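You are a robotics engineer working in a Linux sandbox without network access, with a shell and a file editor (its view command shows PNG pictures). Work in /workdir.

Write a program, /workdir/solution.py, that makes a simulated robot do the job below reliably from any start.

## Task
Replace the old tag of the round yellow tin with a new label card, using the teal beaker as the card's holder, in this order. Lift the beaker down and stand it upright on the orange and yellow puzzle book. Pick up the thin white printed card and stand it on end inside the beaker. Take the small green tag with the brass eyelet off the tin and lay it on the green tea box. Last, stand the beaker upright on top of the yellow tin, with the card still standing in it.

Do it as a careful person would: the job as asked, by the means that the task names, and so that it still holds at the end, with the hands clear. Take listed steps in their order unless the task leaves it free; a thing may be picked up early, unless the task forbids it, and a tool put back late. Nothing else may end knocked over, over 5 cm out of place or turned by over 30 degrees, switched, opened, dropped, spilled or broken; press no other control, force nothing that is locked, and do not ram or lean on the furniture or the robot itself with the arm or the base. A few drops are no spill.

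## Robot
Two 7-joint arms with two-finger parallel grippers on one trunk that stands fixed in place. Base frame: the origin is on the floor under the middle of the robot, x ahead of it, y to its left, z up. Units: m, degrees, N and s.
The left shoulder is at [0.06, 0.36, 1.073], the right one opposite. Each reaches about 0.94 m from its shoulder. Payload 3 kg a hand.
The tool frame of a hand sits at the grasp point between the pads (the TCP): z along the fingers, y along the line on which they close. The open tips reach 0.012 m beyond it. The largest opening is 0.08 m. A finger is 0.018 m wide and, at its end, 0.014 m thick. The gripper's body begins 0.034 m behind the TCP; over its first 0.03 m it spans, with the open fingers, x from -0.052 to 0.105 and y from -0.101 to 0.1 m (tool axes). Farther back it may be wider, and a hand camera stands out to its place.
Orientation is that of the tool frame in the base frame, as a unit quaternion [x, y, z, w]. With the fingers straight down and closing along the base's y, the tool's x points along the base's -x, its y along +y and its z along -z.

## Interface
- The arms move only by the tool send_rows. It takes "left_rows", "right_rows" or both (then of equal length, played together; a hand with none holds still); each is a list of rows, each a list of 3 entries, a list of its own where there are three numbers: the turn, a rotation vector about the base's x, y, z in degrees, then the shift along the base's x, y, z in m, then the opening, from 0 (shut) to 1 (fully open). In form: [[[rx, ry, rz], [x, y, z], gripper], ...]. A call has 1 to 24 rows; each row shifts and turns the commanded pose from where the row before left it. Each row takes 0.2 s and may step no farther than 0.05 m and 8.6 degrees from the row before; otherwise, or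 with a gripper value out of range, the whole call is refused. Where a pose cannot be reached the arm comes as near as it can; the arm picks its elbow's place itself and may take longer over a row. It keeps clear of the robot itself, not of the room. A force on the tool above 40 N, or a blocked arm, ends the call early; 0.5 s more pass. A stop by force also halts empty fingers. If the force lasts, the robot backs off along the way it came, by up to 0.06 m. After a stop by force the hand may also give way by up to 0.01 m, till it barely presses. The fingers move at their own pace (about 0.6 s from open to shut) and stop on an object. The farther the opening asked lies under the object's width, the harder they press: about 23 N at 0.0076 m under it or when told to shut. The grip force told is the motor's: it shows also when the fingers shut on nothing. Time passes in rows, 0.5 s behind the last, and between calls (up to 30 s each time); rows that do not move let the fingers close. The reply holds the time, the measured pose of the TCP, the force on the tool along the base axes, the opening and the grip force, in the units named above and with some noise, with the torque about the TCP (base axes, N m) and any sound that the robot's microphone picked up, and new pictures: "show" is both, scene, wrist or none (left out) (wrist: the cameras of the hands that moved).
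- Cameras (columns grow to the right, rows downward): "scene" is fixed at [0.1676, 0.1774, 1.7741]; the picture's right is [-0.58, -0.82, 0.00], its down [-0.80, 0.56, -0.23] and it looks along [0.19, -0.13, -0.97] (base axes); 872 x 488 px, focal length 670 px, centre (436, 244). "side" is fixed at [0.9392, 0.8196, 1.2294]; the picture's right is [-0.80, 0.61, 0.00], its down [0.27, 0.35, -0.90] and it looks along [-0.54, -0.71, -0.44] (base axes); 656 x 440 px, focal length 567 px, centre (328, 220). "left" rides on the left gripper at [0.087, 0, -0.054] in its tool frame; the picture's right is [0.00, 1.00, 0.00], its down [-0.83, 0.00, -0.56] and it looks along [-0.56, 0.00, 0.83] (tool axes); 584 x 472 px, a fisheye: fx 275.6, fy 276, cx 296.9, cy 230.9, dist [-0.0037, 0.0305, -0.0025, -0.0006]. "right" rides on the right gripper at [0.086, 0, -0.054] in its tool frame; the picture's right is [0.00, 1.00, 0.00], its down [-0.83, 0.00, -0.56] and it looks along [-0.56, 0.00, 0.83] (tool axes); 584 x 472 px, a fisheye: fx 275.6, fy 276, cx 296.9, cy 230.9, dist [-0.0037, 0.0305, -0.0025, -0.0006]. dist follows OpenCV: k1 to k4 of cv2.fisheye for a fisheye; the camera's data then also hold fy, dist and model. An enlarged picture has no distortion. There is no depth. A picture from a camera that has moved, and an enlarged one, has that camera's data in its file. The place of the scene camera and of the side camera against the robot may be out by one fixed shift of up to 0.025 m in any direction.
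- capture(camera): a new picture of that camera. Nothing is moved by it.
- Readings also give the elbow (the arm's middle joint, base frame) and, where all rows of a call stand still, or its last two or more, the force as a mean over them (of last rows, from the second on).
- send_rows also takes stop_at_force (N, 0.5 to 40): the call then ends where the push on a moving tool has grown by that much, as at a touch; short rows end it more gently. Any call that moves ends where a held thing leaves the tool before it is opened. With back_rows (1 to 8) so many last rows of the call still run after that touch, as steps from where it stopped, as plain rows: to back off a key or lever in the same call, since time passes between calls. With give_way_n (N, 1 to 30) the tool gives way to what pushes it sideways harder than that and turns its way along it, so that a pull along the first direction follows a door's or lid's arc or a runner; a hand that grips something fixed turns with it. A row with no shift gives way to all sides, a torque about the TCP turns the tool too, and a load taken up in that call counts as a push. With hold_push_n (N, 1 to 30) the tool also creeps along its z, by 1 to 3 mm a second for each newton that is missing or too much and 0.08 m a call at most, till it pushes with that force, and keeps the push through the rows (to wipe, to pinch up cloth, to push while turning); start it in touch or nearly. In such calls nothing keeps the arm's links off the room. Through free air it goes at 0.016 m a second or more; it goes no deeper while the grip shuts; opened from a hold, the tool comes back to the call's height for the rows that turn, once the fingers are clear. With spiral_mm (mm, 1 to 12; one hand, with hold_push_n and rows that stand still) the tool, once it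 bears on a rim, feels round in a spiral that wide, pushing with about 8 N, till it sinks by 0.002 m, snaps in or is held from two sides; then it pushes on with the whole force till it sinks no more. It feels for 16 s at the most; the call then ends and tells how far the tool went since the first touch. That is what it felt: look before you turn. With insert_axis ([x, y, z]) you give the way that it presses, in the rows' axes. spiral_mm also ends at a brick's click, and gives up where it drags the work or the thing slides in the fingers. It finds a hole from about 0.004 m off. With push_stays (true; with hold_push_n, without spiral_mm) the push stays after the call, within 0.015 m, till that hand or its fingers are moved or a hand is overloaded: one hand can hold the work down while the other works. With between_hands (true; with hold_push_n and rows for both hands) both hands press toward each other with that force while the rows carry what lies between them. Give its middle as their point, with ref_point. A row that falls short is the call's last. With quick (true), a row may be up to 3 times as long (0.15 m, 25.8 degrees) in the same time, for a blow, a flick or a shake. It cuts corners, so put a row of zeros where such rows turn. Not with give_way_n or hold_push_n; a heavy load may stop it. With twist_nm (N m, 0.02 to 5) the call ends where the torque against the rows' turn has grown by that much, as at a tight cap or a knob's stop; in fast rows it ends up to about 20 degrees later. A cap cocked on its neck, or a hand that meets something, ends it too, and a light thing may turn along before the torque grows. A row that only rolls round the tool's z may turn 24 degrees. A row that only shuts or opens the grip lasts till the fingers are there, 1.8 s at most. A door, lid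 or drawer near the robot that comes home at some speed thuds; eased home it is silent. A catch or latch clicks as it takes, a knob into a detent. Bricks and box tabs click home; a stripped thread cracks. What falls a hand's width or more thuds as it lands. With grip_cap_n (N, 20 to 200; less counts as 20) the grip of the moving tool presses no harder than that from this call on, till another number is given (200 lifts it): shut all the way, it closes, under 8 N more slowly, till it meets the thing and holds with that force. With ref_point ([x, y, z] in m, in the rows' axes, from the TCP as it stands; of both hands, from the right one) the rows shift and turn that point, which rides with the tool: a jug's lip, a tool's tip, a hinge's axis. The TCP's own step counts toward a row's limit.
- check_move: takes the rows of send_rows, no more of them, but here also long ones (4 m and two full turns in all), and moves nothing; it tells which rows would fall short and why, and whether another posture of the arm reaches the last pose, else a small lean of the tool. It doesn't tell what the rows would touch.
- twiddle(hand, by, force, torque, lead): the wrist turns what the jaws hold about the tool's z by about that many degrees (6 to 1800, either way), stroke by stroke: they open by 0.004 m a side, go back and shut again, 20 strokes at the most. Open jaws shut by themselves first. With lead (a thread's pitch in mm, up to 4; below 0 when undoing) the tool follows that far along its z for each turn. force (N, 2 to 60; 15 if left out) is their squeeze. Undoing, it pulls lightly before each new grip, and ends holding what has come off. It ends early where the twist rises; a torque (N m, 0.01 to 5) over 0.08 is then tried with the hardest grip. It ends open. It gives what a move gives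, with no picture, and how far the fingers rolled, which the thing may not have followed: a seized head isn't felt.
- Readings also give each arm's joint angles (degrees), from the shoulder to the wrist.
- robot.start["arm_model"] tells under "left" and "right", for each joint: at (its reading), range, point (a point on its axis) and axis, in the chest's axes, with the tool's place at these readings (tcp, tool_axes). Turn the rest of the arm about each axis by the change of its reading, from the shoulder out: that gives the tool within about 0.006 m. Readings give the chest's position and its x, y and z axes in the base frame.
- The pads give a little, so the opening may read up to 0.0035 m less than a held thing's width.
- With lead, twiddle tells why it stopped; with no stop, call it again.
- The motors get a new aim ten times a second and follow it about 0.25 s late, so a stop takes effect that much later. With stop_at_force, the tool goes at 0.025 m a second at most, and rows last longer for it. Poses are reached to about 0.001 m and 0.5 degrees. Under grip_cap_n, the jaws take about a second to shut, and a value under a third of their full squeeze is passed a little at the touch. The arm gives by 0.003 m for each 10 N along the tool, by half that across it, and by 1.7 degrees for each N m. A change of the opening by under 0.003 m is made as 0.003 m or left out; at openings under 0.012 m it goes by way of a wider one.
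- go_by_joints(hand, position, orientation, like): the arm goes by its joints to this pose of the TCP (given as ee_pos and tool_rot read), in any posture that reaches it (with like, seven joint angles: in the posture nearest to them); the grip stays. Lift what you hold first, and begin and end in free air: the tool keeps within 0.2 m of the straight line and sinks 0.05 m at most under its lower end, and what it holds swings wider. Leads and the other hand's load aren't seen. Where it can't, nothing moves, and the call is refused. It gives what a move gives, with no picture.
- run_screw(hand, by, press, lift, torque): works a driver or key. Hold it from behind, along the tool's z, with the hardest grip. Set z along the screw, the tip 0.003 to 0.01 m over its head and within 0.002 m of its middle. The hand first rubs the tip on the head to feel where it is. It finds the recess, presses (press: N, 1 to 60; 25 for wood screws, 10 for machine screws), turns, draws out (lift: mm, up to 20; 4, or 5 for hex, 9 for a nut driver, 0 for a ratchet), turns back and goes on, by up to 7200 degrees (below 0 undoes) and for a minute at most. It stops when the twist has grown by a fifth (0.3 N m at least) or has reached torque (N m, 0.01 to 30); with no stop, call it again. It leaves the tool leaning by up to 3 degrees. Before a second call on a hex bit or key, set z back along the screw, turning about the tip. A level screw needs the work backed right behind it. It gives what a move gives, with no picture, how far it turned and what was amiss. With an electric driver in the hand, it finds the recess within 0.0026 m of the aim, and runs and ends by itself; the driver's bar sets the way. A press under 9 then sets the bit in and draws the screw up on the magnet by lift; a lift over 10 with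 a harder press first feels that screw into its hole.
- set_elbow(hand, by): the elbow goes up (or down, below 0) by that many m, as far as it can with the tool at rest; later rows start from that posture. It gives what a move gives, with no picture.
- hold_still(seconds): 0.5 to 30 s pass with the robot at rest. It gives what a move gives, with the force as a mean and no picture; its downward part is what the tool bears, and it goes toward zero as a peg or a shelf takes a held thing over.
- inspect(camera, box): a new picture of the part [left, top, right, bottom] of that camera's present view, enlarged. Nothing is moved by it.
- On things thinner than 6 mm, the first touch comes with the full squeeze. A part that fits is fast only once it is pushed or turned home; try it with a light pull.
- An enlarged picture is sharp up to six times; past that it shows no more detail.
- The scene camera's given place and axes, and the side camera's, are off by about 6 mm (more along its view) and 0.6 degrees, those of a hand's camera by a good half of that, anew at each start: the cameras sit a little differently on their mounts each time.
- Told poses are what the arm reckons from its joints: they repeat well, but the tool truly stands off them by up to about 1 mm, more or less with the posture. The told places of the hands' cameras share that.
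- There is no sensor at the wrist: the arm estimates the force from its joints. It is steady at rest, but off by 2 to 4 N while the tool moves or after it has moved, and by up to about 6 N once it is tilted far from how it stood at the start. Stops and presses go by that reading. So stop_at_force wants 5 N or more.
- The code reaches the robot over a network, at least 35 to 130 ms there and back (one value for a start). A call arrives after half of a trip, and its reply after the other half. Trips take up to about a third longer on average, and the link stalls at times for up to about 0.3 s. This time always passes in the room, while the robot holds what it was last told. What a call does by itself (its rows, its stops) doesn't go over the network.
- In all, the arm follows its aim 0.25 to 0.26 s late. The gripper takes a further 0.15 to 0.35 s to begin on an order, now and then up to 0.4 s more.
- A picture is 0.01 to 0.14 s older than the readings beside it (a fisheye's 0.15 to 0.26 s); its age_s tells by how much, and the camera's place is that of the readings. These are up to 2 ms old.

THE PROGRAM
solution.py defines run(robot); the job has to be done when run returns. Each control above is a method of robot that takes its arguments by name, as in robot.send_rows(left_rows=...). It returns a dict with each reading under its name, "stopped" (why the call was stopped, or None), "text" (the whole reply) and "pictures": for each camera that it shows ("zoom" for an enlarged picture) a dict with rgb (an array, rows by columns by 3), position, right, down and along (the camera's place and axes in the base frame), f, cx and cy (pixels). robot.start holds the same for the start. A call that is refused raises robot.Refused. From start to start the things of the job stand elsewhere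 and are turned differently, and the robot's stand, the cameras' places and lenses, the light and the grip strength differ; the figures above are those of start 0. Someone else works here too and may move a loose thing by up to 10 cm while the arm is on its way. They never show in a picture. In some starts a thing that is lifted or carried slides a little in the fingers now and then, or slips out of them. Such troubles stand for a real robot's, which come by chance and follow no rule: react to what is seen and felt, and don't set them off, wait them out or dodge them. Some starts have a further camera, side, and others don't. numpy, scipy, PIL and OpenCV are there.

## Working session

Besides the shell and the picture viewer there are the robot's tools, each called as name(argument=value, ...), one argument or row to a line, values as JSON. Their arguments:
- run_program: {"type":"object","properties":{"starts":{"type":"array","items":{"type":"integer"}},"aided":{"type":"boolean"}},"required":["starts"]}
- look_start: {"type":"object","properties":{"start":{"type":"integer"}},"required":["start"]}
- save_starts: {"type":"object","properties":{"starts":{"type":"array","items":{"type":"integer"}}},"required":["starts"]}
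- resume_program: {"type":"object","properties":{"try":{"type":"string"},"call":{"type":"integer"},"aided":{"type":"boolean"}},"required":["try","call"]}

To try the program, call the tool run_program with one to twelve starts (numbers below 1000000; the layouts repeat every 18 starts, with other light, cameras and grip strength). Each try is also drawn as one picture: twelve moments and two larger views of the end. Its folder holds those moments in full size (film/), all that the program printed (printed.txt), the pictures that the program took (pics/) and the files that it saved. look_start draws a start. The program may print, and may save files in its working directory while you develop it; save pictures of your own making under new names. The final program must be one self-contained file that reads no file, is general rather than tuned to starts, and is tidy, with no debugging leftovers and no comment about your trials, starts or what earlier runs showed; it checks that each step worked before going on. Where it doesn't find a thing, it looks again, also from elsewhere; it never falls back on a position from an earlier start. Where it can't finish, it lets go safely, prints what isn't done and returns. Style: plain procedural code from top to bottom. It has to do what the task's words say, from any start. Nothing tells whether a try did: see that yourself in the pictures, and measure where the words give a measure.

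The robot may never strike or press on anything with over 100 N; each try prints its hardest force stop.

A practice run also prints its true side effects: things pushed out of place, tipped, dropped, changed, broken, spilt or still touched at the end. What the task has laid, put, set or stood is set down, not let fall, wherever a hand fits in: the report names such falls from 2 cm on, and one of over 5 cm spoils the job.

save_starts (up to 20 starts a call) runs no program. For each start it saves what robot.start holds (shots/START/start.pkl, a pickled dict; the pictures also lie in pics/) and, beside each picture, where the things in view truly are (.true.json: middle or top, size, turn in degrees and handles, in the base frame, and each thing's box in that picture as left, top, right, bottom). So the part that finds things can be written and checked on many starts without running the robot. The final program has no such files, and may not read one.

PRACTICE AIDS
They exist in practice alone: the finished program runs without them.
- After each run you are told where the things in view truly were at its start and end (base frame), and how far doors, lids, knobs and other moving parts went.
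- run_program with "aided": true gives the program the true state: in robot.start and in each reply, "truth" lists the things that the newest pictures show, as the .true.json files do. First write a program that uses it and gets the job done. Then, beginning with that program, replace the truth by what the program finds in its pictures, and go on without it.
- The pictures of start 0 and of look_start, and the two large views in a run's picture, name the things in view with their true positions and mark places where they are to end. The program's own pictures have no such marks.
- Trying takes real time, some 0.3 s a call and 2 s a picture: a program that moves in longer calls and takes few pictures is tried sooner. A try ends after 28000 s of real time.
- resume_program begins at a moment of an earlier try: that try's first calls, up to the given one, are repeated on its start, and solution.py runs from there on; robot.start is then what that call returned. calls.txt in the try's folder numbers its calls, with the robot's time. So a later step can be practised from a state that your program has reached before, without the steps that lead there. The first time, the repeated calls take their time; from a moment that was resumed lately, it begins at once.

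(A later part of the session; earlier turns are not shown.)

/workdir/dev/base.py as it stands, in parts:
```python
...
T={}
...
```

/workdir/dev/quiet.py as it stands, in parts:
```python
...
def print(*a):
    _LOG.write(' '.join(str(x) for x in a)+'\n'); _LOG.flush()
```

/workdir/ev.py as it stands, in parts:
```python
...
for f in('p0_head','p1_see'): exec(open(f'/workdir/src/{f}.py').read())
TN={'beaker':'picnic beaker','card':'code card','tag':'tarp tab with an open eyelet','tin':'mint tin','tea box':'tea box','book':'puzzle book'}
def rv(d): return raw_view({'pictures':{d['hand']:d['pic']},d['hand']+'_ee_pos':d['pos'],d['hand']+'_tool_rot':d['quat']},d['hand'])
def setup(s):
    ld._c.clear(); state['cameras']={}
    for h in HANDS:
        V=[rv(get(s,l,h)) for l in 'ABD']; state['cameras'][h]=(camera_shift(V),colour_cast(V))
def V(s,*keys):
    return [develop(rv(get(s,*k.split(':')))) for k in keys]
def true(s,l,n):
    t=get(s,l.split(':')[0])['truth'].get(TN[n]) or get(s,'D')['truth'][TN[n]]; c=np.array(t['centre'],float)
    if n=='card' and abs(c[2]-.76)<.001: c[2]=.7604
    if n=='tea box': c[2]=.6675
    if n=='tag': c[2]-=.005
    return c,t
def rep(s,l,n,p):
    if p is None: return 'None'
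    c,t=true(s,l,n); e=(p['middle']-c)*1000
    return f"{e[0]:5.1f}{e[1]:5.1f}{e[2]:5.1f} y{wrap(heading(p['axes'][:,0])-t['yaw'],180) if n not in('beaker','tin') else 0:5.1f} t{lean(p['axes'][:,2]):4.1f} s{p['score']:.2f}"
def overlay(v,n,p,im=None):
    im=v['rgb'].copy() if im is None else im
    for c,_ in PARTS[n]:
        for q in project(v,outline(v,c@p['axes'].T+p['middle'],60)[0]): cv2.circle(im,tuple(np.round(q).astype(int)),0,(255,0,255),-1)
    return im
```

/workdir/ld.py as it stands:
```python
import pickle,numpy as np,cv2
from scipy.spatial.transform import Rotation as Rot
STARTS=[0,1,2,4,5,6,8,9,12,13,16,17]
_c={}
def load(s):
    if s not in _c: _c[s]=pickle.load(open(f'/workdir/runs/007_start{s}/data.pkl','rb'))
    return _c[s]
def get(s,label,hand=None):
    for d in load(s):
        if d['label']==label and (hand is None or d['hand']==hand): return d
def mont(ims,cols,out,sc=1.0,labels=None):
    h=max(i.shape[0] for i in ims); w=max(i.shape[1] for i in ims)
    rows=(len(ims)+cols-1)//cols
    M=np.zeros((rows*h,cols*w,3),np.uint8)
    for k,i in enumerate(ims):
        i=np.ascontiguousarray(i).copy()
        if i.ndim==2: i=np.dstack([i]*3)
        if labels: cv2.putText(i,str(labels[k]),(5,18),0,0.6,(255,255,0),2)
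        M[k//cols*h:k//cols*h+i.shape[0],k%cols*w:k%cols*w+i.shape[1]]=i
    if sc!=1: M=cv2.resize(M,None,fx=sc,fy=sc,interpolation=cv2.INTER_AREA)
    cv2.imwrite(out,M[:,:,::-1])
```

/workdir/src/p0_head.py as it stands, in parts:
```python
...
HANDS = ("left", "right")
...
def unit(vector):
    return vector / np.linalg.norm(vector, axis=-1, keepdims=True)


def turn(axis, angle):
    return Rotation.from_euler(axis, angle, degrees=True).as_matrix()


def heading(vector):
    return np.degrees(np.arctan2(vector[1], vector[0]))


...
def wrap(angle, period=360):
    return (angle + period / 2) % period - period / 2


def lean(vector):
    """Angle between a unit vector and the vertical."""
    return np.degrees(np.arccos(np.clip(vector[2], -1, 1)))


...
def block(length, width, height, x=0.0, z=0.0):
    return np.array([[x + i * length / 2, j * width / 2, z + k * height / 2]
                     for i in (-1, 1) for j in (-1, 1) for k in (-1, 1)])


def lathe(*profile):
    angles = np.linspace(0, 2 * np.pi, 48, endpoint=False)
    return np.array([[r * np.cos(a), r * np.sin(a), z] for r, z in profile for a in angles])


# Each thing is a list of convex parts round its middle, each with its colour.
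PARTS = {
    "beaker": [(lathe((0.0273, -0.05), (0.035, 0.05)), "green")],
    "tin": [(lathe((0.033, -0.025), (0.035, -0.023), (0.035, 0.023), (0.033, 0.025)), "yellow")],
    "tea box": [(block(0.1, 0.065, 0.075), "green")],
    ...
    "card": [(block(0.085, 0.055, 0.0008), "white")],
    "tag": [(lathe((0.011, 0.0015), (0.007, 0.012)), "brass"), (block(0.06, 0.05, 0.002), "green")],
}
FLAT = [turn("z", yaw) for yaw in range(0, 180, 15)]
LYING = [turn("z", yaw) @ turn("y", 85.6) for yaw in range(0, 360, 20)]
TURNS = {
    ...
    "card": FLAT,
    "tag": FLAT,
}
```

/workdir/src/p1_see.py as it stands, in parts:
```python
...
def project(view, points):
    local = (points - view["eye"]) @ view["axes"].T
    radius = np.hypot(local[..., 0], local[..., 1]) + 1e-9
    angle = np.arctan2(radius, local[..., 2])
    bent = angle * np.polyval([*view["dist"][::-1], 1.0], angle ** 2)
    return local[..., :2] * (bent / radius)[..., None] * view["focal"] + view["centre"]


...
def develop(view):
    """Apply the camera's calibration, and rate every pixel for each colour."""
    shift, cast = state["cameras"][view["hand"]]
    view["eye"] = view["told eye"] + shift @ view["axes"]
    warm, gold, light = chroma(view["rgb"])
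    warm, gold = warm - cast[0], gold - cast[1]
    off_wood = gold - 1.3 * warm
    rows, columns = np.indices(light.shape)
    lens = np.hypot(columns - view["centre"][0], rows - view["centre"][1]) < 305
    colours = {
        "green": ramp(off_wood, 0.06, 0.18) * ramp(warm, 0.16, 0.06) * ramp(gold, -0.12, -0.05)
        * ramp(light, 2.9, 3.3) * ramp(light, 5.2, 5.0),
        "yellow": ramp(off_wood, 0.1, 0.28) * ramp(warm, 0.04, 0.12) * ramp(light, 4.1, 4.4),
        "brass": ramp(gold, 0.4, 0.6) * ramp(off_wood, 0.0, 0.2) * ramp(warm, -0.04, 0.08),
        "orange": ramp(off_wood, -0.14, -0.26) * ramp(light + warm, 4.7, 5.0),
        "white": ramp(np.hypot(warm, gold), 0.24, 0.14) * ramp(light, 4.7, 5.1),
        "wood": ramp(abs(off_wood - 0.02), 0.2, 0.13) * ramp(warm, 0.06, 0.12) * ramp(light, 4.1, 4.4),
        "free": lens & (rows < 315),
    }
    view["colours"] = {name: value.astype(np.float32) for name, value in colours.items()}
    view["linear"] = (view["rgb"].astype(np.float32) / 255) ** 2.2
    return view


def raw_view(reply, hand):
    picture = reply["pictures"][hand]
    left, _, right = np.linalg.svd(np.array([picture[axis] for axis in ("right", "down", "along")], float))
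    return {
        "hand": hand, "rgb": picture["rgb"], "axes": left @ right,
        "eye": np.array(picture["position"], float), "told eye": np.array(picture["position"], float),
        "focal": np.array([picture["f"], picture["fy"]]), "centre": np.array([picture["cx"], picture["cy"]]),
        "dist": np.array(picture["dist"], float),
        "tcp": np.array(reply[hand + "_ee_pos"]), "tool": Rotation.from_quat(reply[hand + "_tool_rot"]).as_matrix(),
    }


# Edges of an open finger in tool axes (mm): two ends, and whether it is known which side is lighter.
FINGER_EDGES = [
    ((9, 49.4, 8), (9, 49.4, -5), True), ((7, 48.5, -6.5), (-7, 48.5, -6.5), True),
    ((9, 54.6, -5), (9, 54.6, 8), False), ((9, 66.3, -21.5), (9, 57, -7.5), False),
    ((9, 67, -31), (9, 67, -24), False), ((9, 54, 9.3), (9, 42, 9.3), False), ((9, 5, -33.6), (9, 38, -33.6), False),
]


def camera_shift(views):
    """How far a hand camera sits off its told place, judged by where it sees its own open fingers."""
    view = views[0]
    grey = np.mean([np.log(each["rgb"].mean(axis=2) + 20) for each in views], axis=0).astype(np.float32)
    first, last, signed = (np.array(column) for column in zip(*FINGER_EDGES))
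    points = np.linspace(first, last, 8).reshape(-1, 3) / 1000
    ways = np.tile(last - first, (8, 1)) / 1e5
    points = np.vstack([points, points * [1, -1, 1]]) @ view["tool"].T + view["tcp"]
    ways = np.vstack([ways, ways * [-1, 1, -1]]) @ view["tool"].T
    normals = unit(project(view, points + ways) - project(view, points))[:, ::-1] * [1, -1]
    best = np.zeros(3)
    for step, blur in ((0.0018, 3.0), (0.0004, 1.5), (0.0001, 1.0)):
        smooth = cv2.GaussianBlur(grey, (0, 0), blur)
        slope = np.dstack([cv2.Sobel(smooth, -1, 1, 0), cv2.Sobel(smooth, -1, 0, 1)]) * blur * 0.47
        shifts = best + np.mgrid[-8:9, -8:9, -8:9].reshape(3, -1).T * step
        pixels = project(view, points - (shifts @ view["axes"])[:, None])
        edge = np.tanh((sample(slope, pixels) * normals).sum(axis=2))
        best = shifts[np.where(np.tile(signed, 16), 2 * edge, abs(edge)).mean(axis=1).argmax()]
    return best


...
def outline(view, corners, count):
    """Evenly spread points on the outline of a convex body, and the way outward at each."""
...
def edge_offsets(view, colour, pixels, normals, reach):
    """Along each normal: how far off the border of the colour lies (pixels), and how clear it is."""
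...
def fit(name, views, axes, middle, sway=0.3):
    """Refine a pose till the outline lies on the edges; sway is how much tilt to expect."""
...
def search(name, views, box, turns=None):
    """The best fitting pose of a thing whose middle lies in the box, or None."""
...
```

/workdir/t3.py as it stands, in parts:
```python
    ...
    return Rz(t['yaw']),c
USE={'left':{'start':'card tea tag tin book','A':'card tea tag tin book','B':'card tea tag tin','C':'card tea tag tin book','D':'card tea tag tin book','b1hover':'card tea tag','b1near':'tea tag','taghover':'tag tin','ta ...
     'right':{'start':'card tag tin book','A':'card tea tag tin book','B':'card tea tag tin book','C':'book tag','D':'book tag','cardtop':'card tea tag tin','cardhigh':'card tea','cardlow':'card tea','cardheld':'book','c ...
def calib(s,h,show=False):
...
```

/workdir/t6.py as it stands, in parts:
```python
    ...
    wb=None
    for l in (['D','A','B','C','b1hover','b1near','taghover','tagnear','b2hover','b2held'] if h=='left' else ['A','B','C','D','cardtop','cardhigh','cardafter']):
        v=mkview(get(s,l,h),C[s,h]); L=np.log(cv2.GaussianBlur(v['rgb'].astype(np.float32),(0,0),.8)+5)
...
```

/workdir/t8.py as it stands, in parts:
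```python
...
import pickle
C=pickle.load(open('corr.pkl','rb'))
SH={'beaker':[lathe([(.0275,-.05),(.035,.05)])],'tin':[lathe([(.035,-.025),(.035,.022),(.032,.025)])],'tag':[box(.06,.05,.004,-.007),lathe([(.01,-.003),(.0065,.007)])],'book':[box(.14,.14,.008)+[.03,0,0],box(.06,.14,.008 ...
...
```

View /workdir/v/a.png

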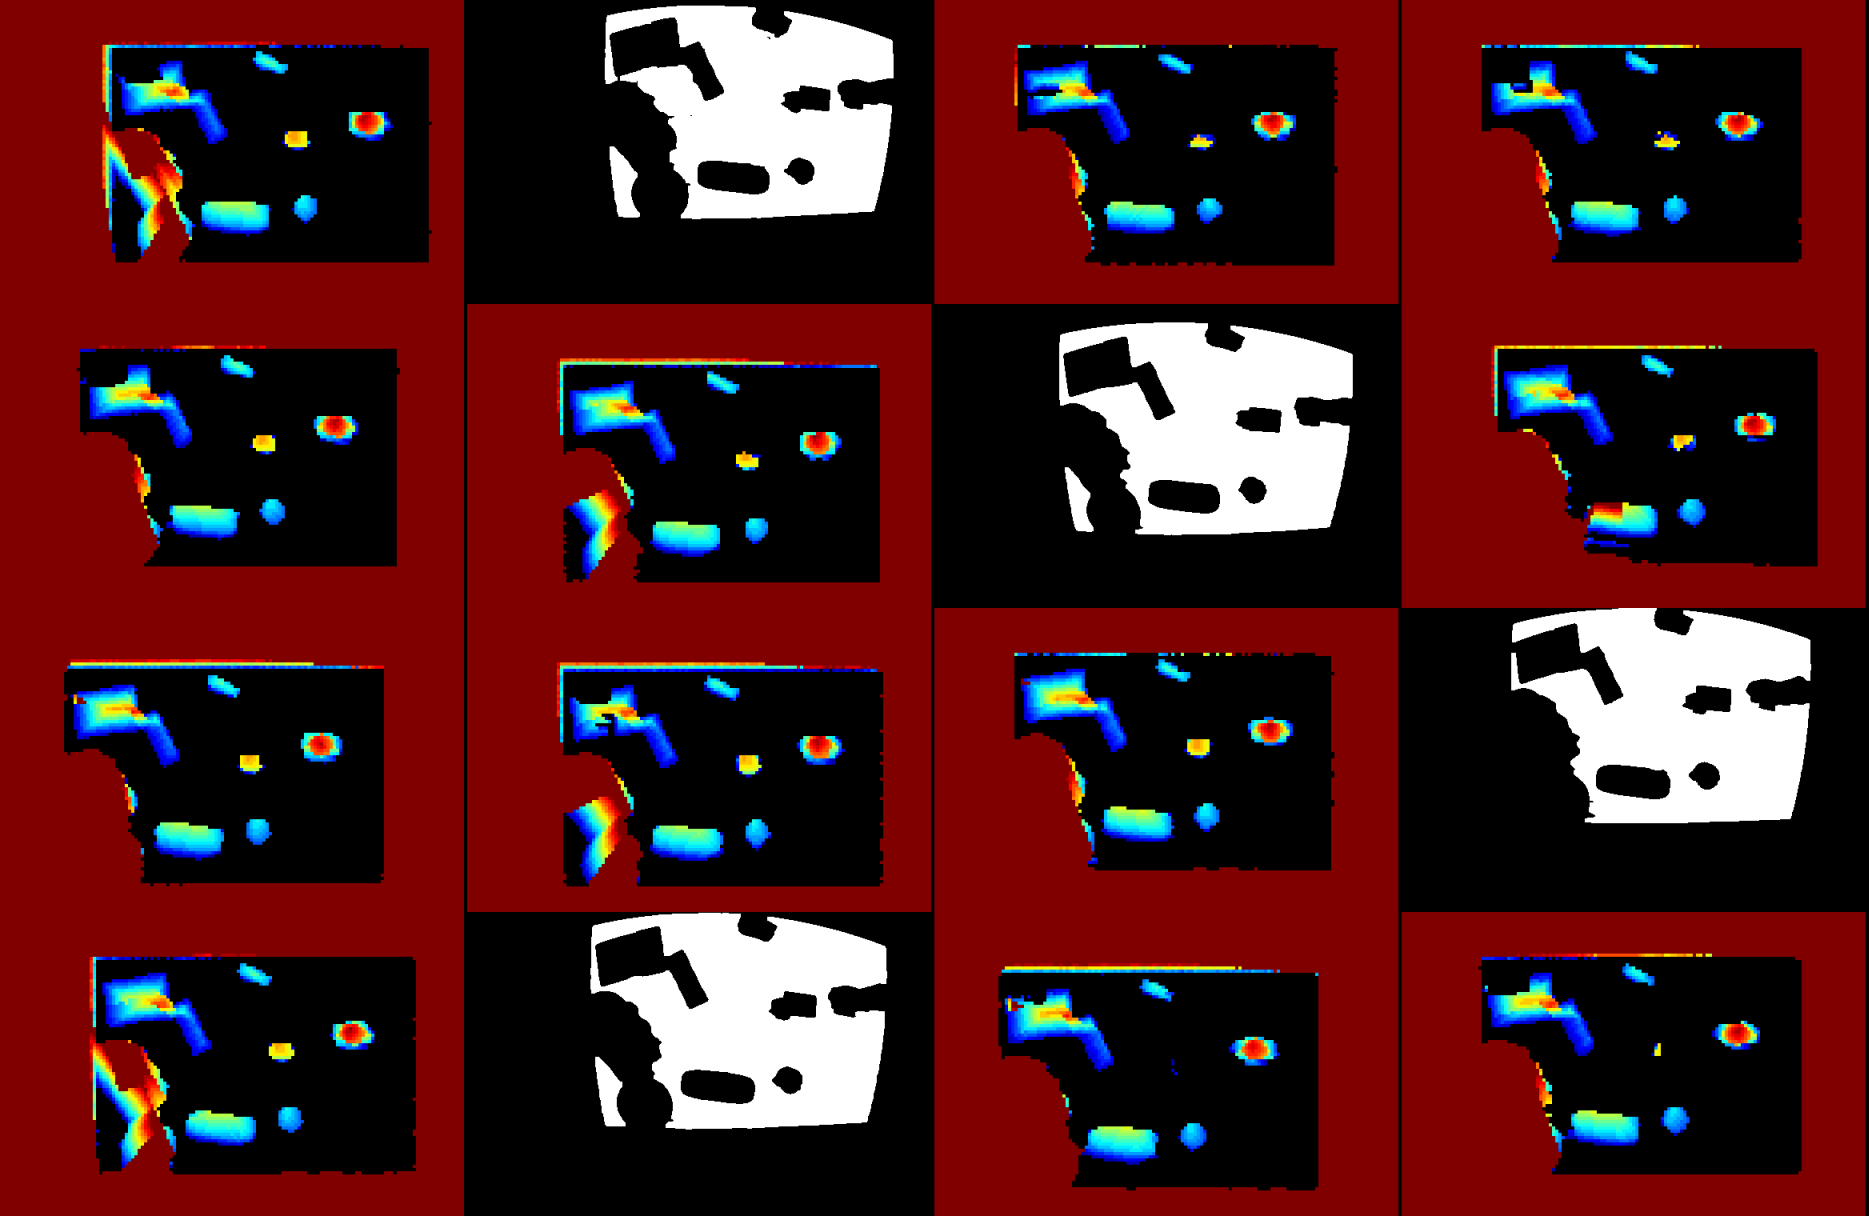

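```bash
cd /workdir; cat > t12.py <<'E'
from ld import *
import ld
ims=[]
for s in STARTS:
    a=get(s,'helper','left')['pic']['rgb'][160:340,215:375]; b=get(s,'b2hover','left')['pic']['rgb'][20:200,215:375]; c=get(s,'b2after','left')['pic']['rgb'][20:200,215:375]; d=get(s,'b1after','left')['pic']['rgb'][20:200,215:375]
    ims.append(np.hstack([a,b,c,d])); ld._c.clear()
mont(ims,3,'v/a.png',1,STARTS)
E
python t12.py
```

```text
(no output)
```

View /workdir/v/a.png

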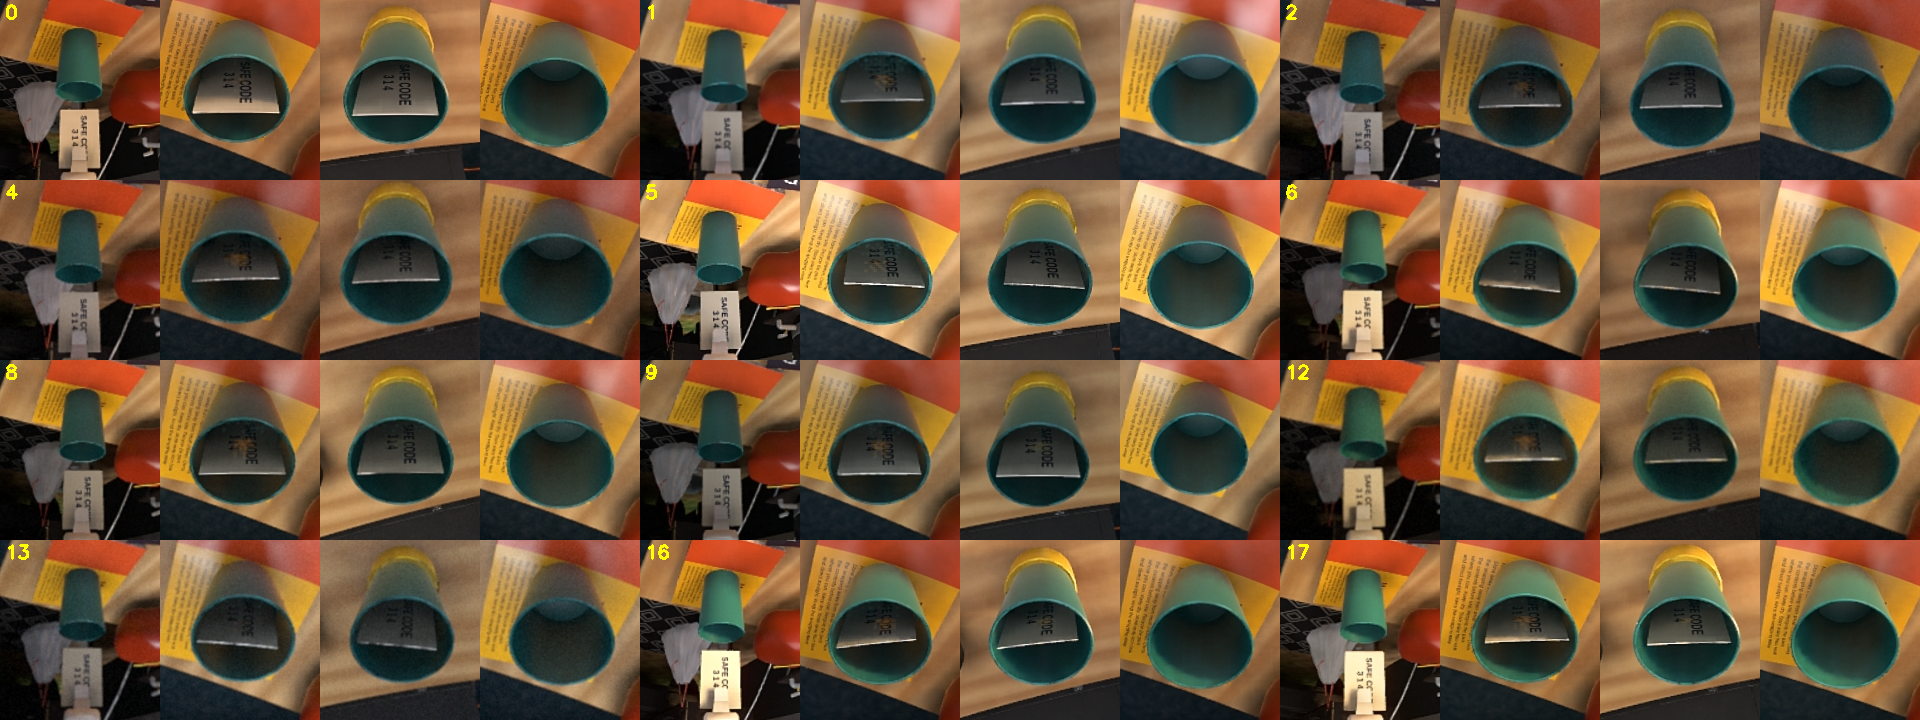

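```bash
cd /workdir; cat > t13.py <<'E'
from ev import *
rng=np.random.default_rng(1)
CASES=[('beaker',['b1hover','b1near'],.3),('beaker',['b1after'],.3),('beaker',['b2hover','b2near'],.3),('beaker',['b2after'],6),('beaker',['cardheld','helper'],.3),('beaker',['b1held'],10),('beaker',['b2held'],10),
 ('card',['cardtop'],.3),('card',['cardtop','cardhigh'],.3),('tag',['taghover','tagnear'],.3),('tag',['tagafter'],.3),('tea box',['tagheld'],.3),('tin',['b2held'],.3),('book',['b1held'],.3)]
sel=sys.argv[1:] 
R={}
for s in STARTS:
    setup(s)
    for k,(n,ls,sw) in enumerate(CASES):
        if sel and n not in sel: continue
        vs=V(s,*ls); c,t=true(s,ls[-1],n); t0=time.time()
        g=c+rng.uniform(-1,1,3)*[.05,.05,.01]
        if 'held' in ls[0] and n=='beaker' and len(ls)==1: p=fit(n,vs,np.eye(3),c+rng.uniform(-.005,.005,3),sw)
        else:
            p=search(n,vs[:1],np.array([g-[.12,.12,.025],g+[.12,.12,.025]]),[np.eye(3)] if n=='beaker' else None)
            if p: p=fit(n,vs,p['axes'],p['middle'],sw)
        R.setdefault(k,[]).append(np.r_[(p['middle']-c)*1000,wrap(heading(p['axes'][:,0])-t['yaw'],180) if n not in('beaker','tin') else 0,lean(p['axes'][:,2]),p['score'],time.time()-t0] if p else np.full(7,np.nan))
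np.set_printoptions(suppress=True,linewidth=200)
for k,a in R.items():
    a=np.array(a); print(CASES[k][:2],'mean',np.nanmean(a[:,:5],0).round(1),'sd',np.nanstd(a[:,:4],0).round(1),'max',np.nanmax(abs(a[:,:5]),0).round(1),'score',np.sort(a[:,5]).round(2)[[0,1,6,-1]],'t',a[:,6].mean().round(1))
E
python t13.py
```

```text
('beaker', ['b1hover', 'b1near']) mean [-2.4 -0.2  1.6  0.   0. ] sd [1.  0.7 0.8 0. ] max [3.8 1.2 2.9 0.  0. ] score [0.65 0.68 0.69 0.72] t 0.0
('beaker', ['b1after']) mean [-0.4  0.6 -0.   0.   0. ] sd [0.9 1.  0.8 0. ] max [1.7 2.6 1.5 0.  0. ] score [0.63 0.64 0.71 0.91] t 0.0
('beaker', ['b2hover', 'b2near']) mean [-1.2  2.   1.4  0.   0. ] sd [0.7 0.9 0.9 0. ] max [2.2 3.7 3.6 0.  0.1] score [0.61 0.64 0.75 0.93] t 0.0
('beaker', ['b2after']) mean [-2.6  0.8  0.6  0.   2.1] sd [0.7 1.1 0.7 0. ] max [3.5 3.  2.1 0.  3.3] score [0.85 0.89 0.97 1.  ] t 0.0
('beaker', ['cardheld', 'helper']) mean [ 0.5 -0.1 -0.8  0.   0. ] sd [0.6 1.  1.1 0. ] max [1.6 2.1 2.  0.  0. ] score [0.61 0.78 0.8  0.84] t 0.0
('beaker', ['b1held']) mean [-1.8  3.4  2.4  0.   1.8] sd [0.7 0.7 2.  0. ] max [2.9 4.9 8.5 0.  4. ] score [0.71 0.78 0.91 0.97] t 0.0
('beaker', ['b2held']) mean [-4.2  1.2  2.9  0.   2.3] sd [0.8 0.7 3.6 0. ] max [ 6.3  1.8 10.6  0.   4.1] score [0.72 0.77 0.99 1.  ] t 0.0
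('card', ['cardtop']) mean [-0.8 -0.6  0.9  0.   0. ] sd [0.8 0.9 0.3 0.3] max [2.2 2.5 1.5 0.5 0. ] score [0.92 0.98 1.   1.  ] t 0.1
('card', ['cardtop', 'cardhigh']) mean [-0.2 -0.7 -1.3  0.1  0. ] sd [0.8 0.5 0.7 0.3] max [1.8 1.6 2.8 0.5 0.1] score [0.96 0.97 0.99 1.  ] t 0.1
('tag', ['taghover', 'tagnear']) mean [-1.3 -0.3  0.2 -0.1  0. ] sd [0.5 0.7 0.9 0.2] max [2.2 1.5 1.7 0.4 0. ] score [0.96 0.97 0.98 1.  ] t 0.2
('tag', ['tagafter']) mean [ -1.4  -0.2   2.  -29.5   0. ] sd [ 2.5  0.8  5.9 84.4] max [ 6.2  1.5 11.6 90.   0. ] score [0.68 0.69 0.69 0.78] t 0.1
('tea box', ['tagheld']) mean [24.5 -2.7  3.9  0.   0. ] sd [57.3  5.9 10.8  0.3] max [163.1  16.7  35.6   0.8   0. ] score [0.66 0.66 0.7  0.8 ] t 0.2
('tin', ['b2held']) mean [ 0.2 -0.4 -2.2  0.   0. ] sd [0.8 1.1 1.2 0. ] max [1.7 3.  4.  0.  0. ] score [0.91 0.95 0.97 1.  ] t 0.0
('book', ['b1held']) mean [-1.1 -0.1  1.9 -0.1  0. ] sd [1.4 1.  0.7 0.2] max [3.4 1.9 3.2 0.6 0. ] score [0.7  0.74 0.77 0.82] t 0.6
```

```bash
cd /workdir; cat > t14.py <<'E'
from ev import *
import scipy.sparse as sp
from scipy.sparse.linalg import lsqr
np.set_printoptions(suppress=True,linewidth=200)
P0=dict(bf=27.3,br=35,bz0=-50,bz1=50,bx=0,tr=35,tc=2,pl=60,pw=50,pz0=-1,pz1=1,e0=11,ez0=1.5,e1=7,ez1=12,kl=198,kw=138,kz=4,cl=85,cw=55,du=0,dv=0,fs=0)
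K=list(P0); x0=np.array([P0[k] for k in K],float)
def parts(x):
    p={k:v/1000 for k,v in zip(K,x)}
    return {'beaker':[(lathe((p['bf'],p['bz0']),(p['br'],p['bz1'])),'green')],'tin':[(lathe((p['tr']-p['tc'],-.025),(p['tr'],-.023),(p['tr'],.023),(p['tr']-p['tc'],.025)),'yellow')],
     'tea box':[(block(.1,.065,.075),'green')],'card':[(block(p['cl'],p['cw'],.0008),'white')],
     'tag':[(lathe((p['e0'],p['ez0']),(p['e1'],p['ez1'])),'brass'),(block(p['pl'],p['pw'],p['pz1']-p['pz0'],0,(p['pz1']+p['pz0'])/2),'green')]}
USE={'left':{'start':'card tea tag tin beaker','A':'card tea tag tin beaker','B':'card tag tin','C':'card tea tag tin beaker','D':'card tea tag tin beaker','b1hover':'card tag beaker','b1near':'tag beaker','taghover':'tag tin','tagnear':'tag tin','tagheld':'tea','tagafter':'tea tin','b2held':'tin','b2near':'beaker','b2hover':'beaker','b1after':'beaker','helper':'beaker','b2after':'beaker'},
     'right':{'start':'card tag tin','A':'card tea tag tin beaker','B':'card tea tag tin','C':'tag','D':'tag','cardtop':'card tea tag tin','cardhigh':'card tea','cardlow':'card tea','cardheld':'beaker','cardafter':'beaker'}}
def hullbary(view,corners,count):
    sight = corners - view["eye"]; ahead = unit(sight.mean(axis=0)); across = unit(np.cross(ahead, view["axes"][1] + 0.01))
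    flat = np.stack([sight @ across, sight @ np.cross(ahead, across)], axis=1) / np.maximum(sight @ ahead, 0.01)[:, None]
    first = cv2.convexHull((flat * 1000).astype(np.float32), returnPoints=False).ravel(); last = np.roll(first, -1)
    lengths = np.linalg.norm(flat[last] - flat[first], axis=1); marks = (np.arange(count) + 0.5) * lengths.sum() / count
    side = np.searchsorted(lengths.cumsum(), marks); return first[side],last[side],((lengths.cumsum()[side] - marks) / lengths[side])[:,None]
def cam(v,c,x):
    w=dict(v); w['eye']=v['told eye']+c[3:]@v['axes']; w['axes']=Rotation.from_rotvec(c[:3]).as_matrix().T@v['axes']; w['centre']=v['centre']+x[-3:-1]; w['focal']=v['focal']*(1+x[-1]/1000); return w
C=pickle.load(open('corr.pkl','rb')); obs=[]
for s in STARTS:
    setup(s)
    for h in HANDS:
        for l,ns in USE[h].items():
            v=V(s,l+':'+h)[0]; w=cam(v,C[s,h],x0)
            for n in ns.split():
                n='tea box' if n=='tea' else n; c,t=true(s,l,n); R=turn('z',t['yaw'])
                if t['tilt']>1 or (n=='tag' and abs(c[2]-.682)>.002): continue
                for k,(S,col) in enumerate(parts(x0)[n]):
                    if col=='brass' and 'tag' not in l: continue
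                    Wd=S@R.T+c; i,j,f=hullbary(w,Wd,50); X,o=outline(w,Wd,50); p=project(w,X); nr=unit(project(w,X+1e-4*o)-p)
                    off,wt=edge_offsets(w,col,p,nr,4); d=np.linalg.norm(c-w['eye'])
                    obs.append(((s,h),{q:v[q] for q in('told eye','axes','centre','focal','dist')},n,k,R,c,i,j,f,nr,((p*nr).sum(1)+off),wt/(.4**2+(0.0005*276/d)**2),l))
keys=list(C); x=x0.copy(); cs={k:C[k].copy() for k in keys}
def pred(o,c,x,PT):
    S=PT[o[2]][o[3]][0]; X=(S[o[7]]+(S[o[6]]-S[o[7]])*o[8]); 
    if o[2]=='beaker': X=X+[x[4]/1000,0,0]
    return (project(cam(o[1],c,x),X@o[4].T+o[5])*o[9]).sum(1)
for it in range(4):
    n=len(K)+6*len(keys); H=np.zeros((n,n)); g=np.zeros(n); PT=parts(x); PTs=[parts(x+np.eye(len(K))[a]*.01) for a in range(len(K))]; tot=[]
    for o in obs:
        c=cs[o[0]]; p=pred(o,c,x,PT); r=o[10]-p; w=o[11]/(1+(r/1.2)**2)**2
        J=np.array([(pred(o,c,x+np.eye(len(K))[a]*.01,PTs[a])-p)/.01 for a in range(len(K))]+[(pred(o,c+np.eye(6)[a]*1e-5,x,PT)-p)/1e-5 for a in range(6)]).T
        idx=np.r_[:len(K),len(K)+6*keys.index(o[0])+np.arange(6)]; H[np.ix_(idx,idx)]+=J.T@(J*w[:,None]); g[idx]+=J.T@(w*r); tot.append(((w*r*r).sum(),w.sum()))
    pw=np.r_[np.full(len(K),1.),np.tile([3e5]*3+[1e5]*3,len(keys))]; cur=np.r_[x-x0,np.concatenate([cs[k] for k in keys])]
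    d=np.linalg.solve(H+np.diag(pw),g-pw*cur); x+=d[:len(K)]
    for i,k in enumerate(keys): cs[k]=cs[k]+d[len(K)+6*i:][:6]
    tot=np.sum(tot,0); print(np.sqrt(tot[0]/tot[1]))
print({k:round(v,2) for k,v in zip(K,x.tolist())})
A=np.array([cs[k] for k in keys])*np.r_[[57.3]*3,[1000]*3]
for a in(A[::2],A[1::2]): print(a.mean(0).round(2),a.std(0).round(2))
pickle.dump((cs,x),open('corr2.pkl','wb'))
E
python t14.py
```

```text
0.43922181830061763
0.4243939187884736
0.42166641328341725
0.4209575095981475
{'bf': 28.81, 'br': 34.69, 'bz0': -49.49, 'bz1': 50.15, 'bx': -0.21, 'tr': 34.87, 'tc': 1.32, 'pl': 59.09, 'pw': 49.25, 'pz0': -1.29, 'pz1': 0.69, 'e0': 10.73, 'ez0': 1.2, 'e1': 6.81, 'ez1': 12.47, 'kl': 198.0, 'kw': 138.0, 'kz': 4.0, 'cl': 84.89, 'cw': 54.91, 'du': -0.49, 'dv': -0.25, 'fs': -0.36}
[-0.2  -0.08 -0.02  0.89 -0.8   1.04] [0.1  0.23 0.24 2.02 1.42 3.8 ]
[-0.17 -0.05  0.09 -0.33 -0.48 -0.5 ] [0.25 0.15 0.26 2.74 1.64 3.55]
```

```bash
cd /workdir; python - <<'E'
s=open('src/p0_head.py').read()
s=s.replace("lathe((0.0273, -0.05), (0.035, 0.05))","lathe((0.0288, -0.0495), (0.0348, 0.05))")
s=s.replace("lathe((0.033, -0.025), (0.035, -0.023), (0.035, 0.023), (0.033, 0.025))","lathe((0.0335, -0.025), (0.035, -0.023), (0.035, 0.023), (0.0335, 0.025))")
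s=s.replace('''    "tag": [(lathe((0.011, 0.0015), (0.007, 0.012)), "brass"), (block(0.06, 0.05, 0.002), "green")],
''','''    "tag": [(EYELET, "brass"), (block(0.0592, 0.0493, 0.002), "green")],
    "eyelet": [(EYELET, "brass")],
''').replace('# Each thing is','EYELET = lathe((0.0107, 0.0015), (0.0068, 0.0127))\n\n# Each thing is').replace('''    "tag": FLAT,
''','''    "tag": FLAT,
    "eyelet": [np.eye(3)],
''').replace("turn(\"y\", 85.6)","turn(\"y\", 86.5)")
open('src/p0_head.py','w').write(s)
s=open('src/p1_see.py').read()
s=s.replace('np.array([picture["cx"], picture["cy"]]),','np.array([picture["cx"], picture["cy"]]) - 0.5,')
open('src/p1_see.py','w').write(s)
s=open('ev.py').read().replace("c[2]-=.005","c[2]-=.0053").replace("'book':'puzzle book'}","'book':'puzzle book','eyelet':'tarp tab with an open eyelet'}").replace("if n=='tag':","if n in('tag','eyelet'):"); open('ev.py','w').write(s)
s=open('t13.py').read().replace("('tag',['tagafter'],.3)","('eyelet',['tagafter'],.3),('eyelet',['taghover','tagnear'],.3)").replace("('beaker','tin')","('beaker','tin','eyelet')"); open('t13.py','w').write(s)
E
cat > t15.py <<'E'
from ev import *
cs,x=pickle.load(open('corr2.pkl','rb')); E=[]
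for s in STARTS:
    setup(s)
    for h in HANDS:
        v=V(s,'A:'+h)[0]; c=cs[s,h]; w=dict(v); w['eye']=v['told eye']+c[3:]@v['axes']; w['axes']=Rotation.from_rotvec(c[:3]).as_matrix().T@v['axes']; er=[]
        for z in(0,.1):
            P=v['tcp']+v['tool'][:,2]*z; q=(P-w['eye'])@w['axes'].T; er+=list((q@v['axes']+v['eye']-P)@v['tool']*1000)
        E.append(er)
E=np.array(E)
for a in(E[::2],E[1::2]): print(a.mean(0).round(2),a.std(0).round(2))
E
python t15.py; python t13.py
```

```text
[ 0.52 -0.53 -0.81  0.87 -0.4  -0.81] [0.65 0.38 0.51 0.68 0.59 0.51]
[ 0.42 -0.56 -1.08  0.72 -0.57 -1.08] [0.71 0.66 0.43 0.9  0.71 0.43]
('beaker', ['b1hover', 'b1near']) mean [-2.  -0.2  1.7  0.   0. ] sd [1.  0.6 0.6 0. ] max [3.8 1.  2.8 0.  0. ] score [0.65 0.67 0.69 0.71] t 0.1
('beaker', ['b1after']) mean [-0.2  0.7  0.4  0.   0. ] sd [1.4 1.4 1.3 0. ] max [3.8 2.8 3.1 0.  0. ] score [0.58 0.6  0.67 0.81] t 0.1
('beaker', ['b2hover', 'b2near']) mean [-0.9  1.5  1.6  0.   0. ] sd [0.7 0.9 0.7 0. ] max [1.8 3.4 3.  0.  0. ] score [0.59 0.59 0.73 0.88] t 0.1
('beaker', ['b2after']) mean [-1.5  0.7  0.6  0.   1.1] sd [0.6 1.  0.7 0. ] max [2.3 2.9 1.9 0.  2.4] score [0.86 0.88 0.94 1.  ] t 0.1
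('beaker', ['cardheld', 'helper']) mean [ 0.5 -0.  -0.2  0.   0. ] sd [0.8 1.  1.1 0. ] max [1.7 2.3 2.2 0.  0. ] score [0.65 0.76 0.8  0.81] t 0.1
('beaker', ['b1held']) mean [-1.1  2.   1.8  0.   0.5] sd [0.6 0.6 0.7 0. ] max [2.1 3.  3.3 0.  1.1] score [0.92 0.94 0.97 1.  ] t 0.0
('beaker', ['b2held']) mean [-2.7  0.7  2.2  0.   0.9] sd [0.9 0.5 4.  0. ] max [ 5.   1.5 12.1  0.   1.5] score [0.75 0.77 1.   1.  ] t 0.0
('card', ['cardtop']) mean [-0.6 -0.4  0.9  0.1  0. ] sd [0.8 0.9 0.3 0.3] max [2.  2.3 1.4 0.6 0. ] score [0.92 0.98 1.   1.  ] t 0.1
('card', ['cardtop', 'cardhigh']) mean [ 0.1 -0.5 -1.2  0.   0. ] sd [0.9 0.5 0.6 0.3] max [1.5 1.5 2.8 0.6 0. ] score [0.97 0.97 0.99 1.  ] t 0.1
('tag', ['taghover', 'tagnear']) mean [-1.9 -0.   1.5 -0.   0. ] sd [0.5 0.7 0.8 0.2] max [2.8 1.3 2.8 0.4 0. ] score [0.98 0.98 0.99 1.  ] t 0.2
('eyelet', ['tagafter']) mean [ 0.3 -0.2 -2.1  0.   0. ] sd [1.4 0.9 3.5 0. ] max [ 4.   1.8 12.5  0.   0. ] score [0.99 1.   1.   1.  ] t 0.0
('eyelet', ['taghover', 'tagnear']) mean [-0.8 -0.3  0.2  0.   0. ] sd [0.8 0.8 1.6 0. ] max [2.2 1.4 3.4 0.  0. ] score [0.97 0.98 1.   1.  ] t 0.1
('tea box', ['tagheld']) mean [-0.7 -0.1 -0.5  0.1  0. ] sd [0.9 0.7 0.7 0.2] max [2.9 1.4 1.8 0.4 0. ] score [0.66 0.66 0.69 0.8 ] t 0.2
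('tin', ['b2held']) mean [ 0.6 -0.3 -2.2  0.   0. ] sd [0.8 1.1 1.1 0. ] max [2.  2.9 4.1 0.  0. ] score [0.92 0.95 0.98 1.  ] t 0.1
('book', ['b1held']) mean [-0.7 -0.2  2.  -0.1  0. ] sd [1.4 1.  0.7 0.2] max [3.  1.8 3.3 0.5 0. ] score [0.7  0.74 0.77 0.82] t 0.7
```

```bash
cd /workdir; python - <<'E'
s=open('src/p1_see.py').read()
a=s.index("FINGER_EDGES = ["); b=s.index("]\n\n\ndef camera_shift")
s=s[:a]+'''FINGER_EDGES = [
    ((8.5, 49.4, 9), (8.5, 49.4, -4), True), ((6.5, 48.5, -5.5), (-7.5, 48.5, -5.5), True),
    ((8.5, 54.6, -4), (8.5, 54.6, 9), False), ((8.5, 66.3, -20.5), (8.5, 57, -6.5), False),
    ((8.5, 67, -30), (8.5, 67, -23), False), ((8.5, 54, 10.3), (8.5, 42, 10.3), False),
    ((8.5, 5, -32.6), (8.5, 38, -32.6), False),
'''+s[b:]
s=s.replace('points = np.vstack([points, points * [1, -1, 1]]) @ view["tool"].T + view["tcp"]','points = (np.vstack([points, points * [1, -1, 1]]) + [0, 0.0005, 0]) @ view["tool"].T + view["tcp"]')
open('src/p1_see.py','w').write(s)
E
cat > t16.py <<'E'
from ev import *
rng=np.random.default_rng(1); ims=[];L=[]
for s in STARTS:
    setup(s)
    for l in('b2held','b2near'):
        v=V(s,l)[0]; c,t=true(s,l,'beaker'); p=fit('beaker',[v],np.eye(3),c+[0,0,.006],10 if 'held' in l else .3)
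        print(s,l,rep(s,l,'beaker',p),t['tilt'])
        if s in(1,2,4,13,16):
            ims+=[overlay(v,'beaker',p)[:430,150:450],(v['colours']['green'][:430,150:450]*255).astype(np.uint8)]; L+=[s,'']
mont(ims,8,'v/a.png',.8,L)
E
python t15.py; python t16.py
```

```text
[ 0.02 -0.03  0.2   0.37  0.1   0.2 ] [0.65 0.38 0.51 0.68 0.59 0.52]
[-0.08 -0.06 -0.08  0.21 -0.07 -0.08] [0.71 0.66 0.43 0.89 0.71 0.43]
0 b2held  -0.9  1.2 -5.1 y  0.0 t 0.9 s0.77 0
0 b2near   0.0  1.4  0.5 y  0.0 t 0.0 s0.75 0
1 b2held  -2.2  1.1  0.5 y  0.0 t 1.1 s1.00 0
1 b2near   0.3  1.2  0.2 y  0.0 t 0.0 s0.67 0
2 b2held  -1.4  1.0  1.2 y  0.0 t 0.8 s1.00 0
2 b2near   0.7  0.0  0.4 y  0.0 t 0.0 s0.81 0
4 b2held  -2.6  1.3 10.9 y  0.0 t 1.3 s0.88 0
4 b2near  -0.3  0.4  1.5 y  0.0 t 0.0 s0.76 0
5 b2held  -2.3 -0.1  0.8 y  0.0 t 0.6 s1.00 0
5 b2near  -0.1 -0.2 -0.0 y  0.0 t 0.0 s0.67 0
6 b2held  -1.6  1.3  2.8 y  0.0 t 1.4 s1.00 1
6 b2near   1.4  0.5  2.4 y  0.0 t 0.0 s0.85 0
8 b2held  -1.6  1.0 -3.8 y  0.0 t 1.5 s0.75 0
8 b2near  -0.4  1.8  0.5 y  0.0 t 0.0 s0.62 0
9 b2held  -4.2  1.9 11.6 y  0.0 t 1.2 s0.83 0
9 b2near   0.2  0.6  0.5 y  0.0 t 0.0 s0.63 0
12 b2held  -2.1  0.8  1.3 y  0.0 t 0.2 s1.00 0
12 b2near  -0.6  1.0  1.1 y  0.0 t 0.0 s0.85 0
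13 b2held  -1.8  1.1  1.6 y  0.0 t 0.6 s0.99 0
13 b2near   0.3  1.1  1.5 y  0.0 t 0.0 s0.60 0
16 b2held  -1.8  0.2  0.4 y  0.0 t 0.7 s1.00 0
16 b2near  -0.9  0.8 -0.2 y  0.0 t 0.0 s0.95 0
17 b2held  -1.2  0.7  1.8 y  0.0 t 0.8 s1.00 0
17 b2near   0.5  0.3  1.3 y  0.0 t 0.0 s0.87 0
```

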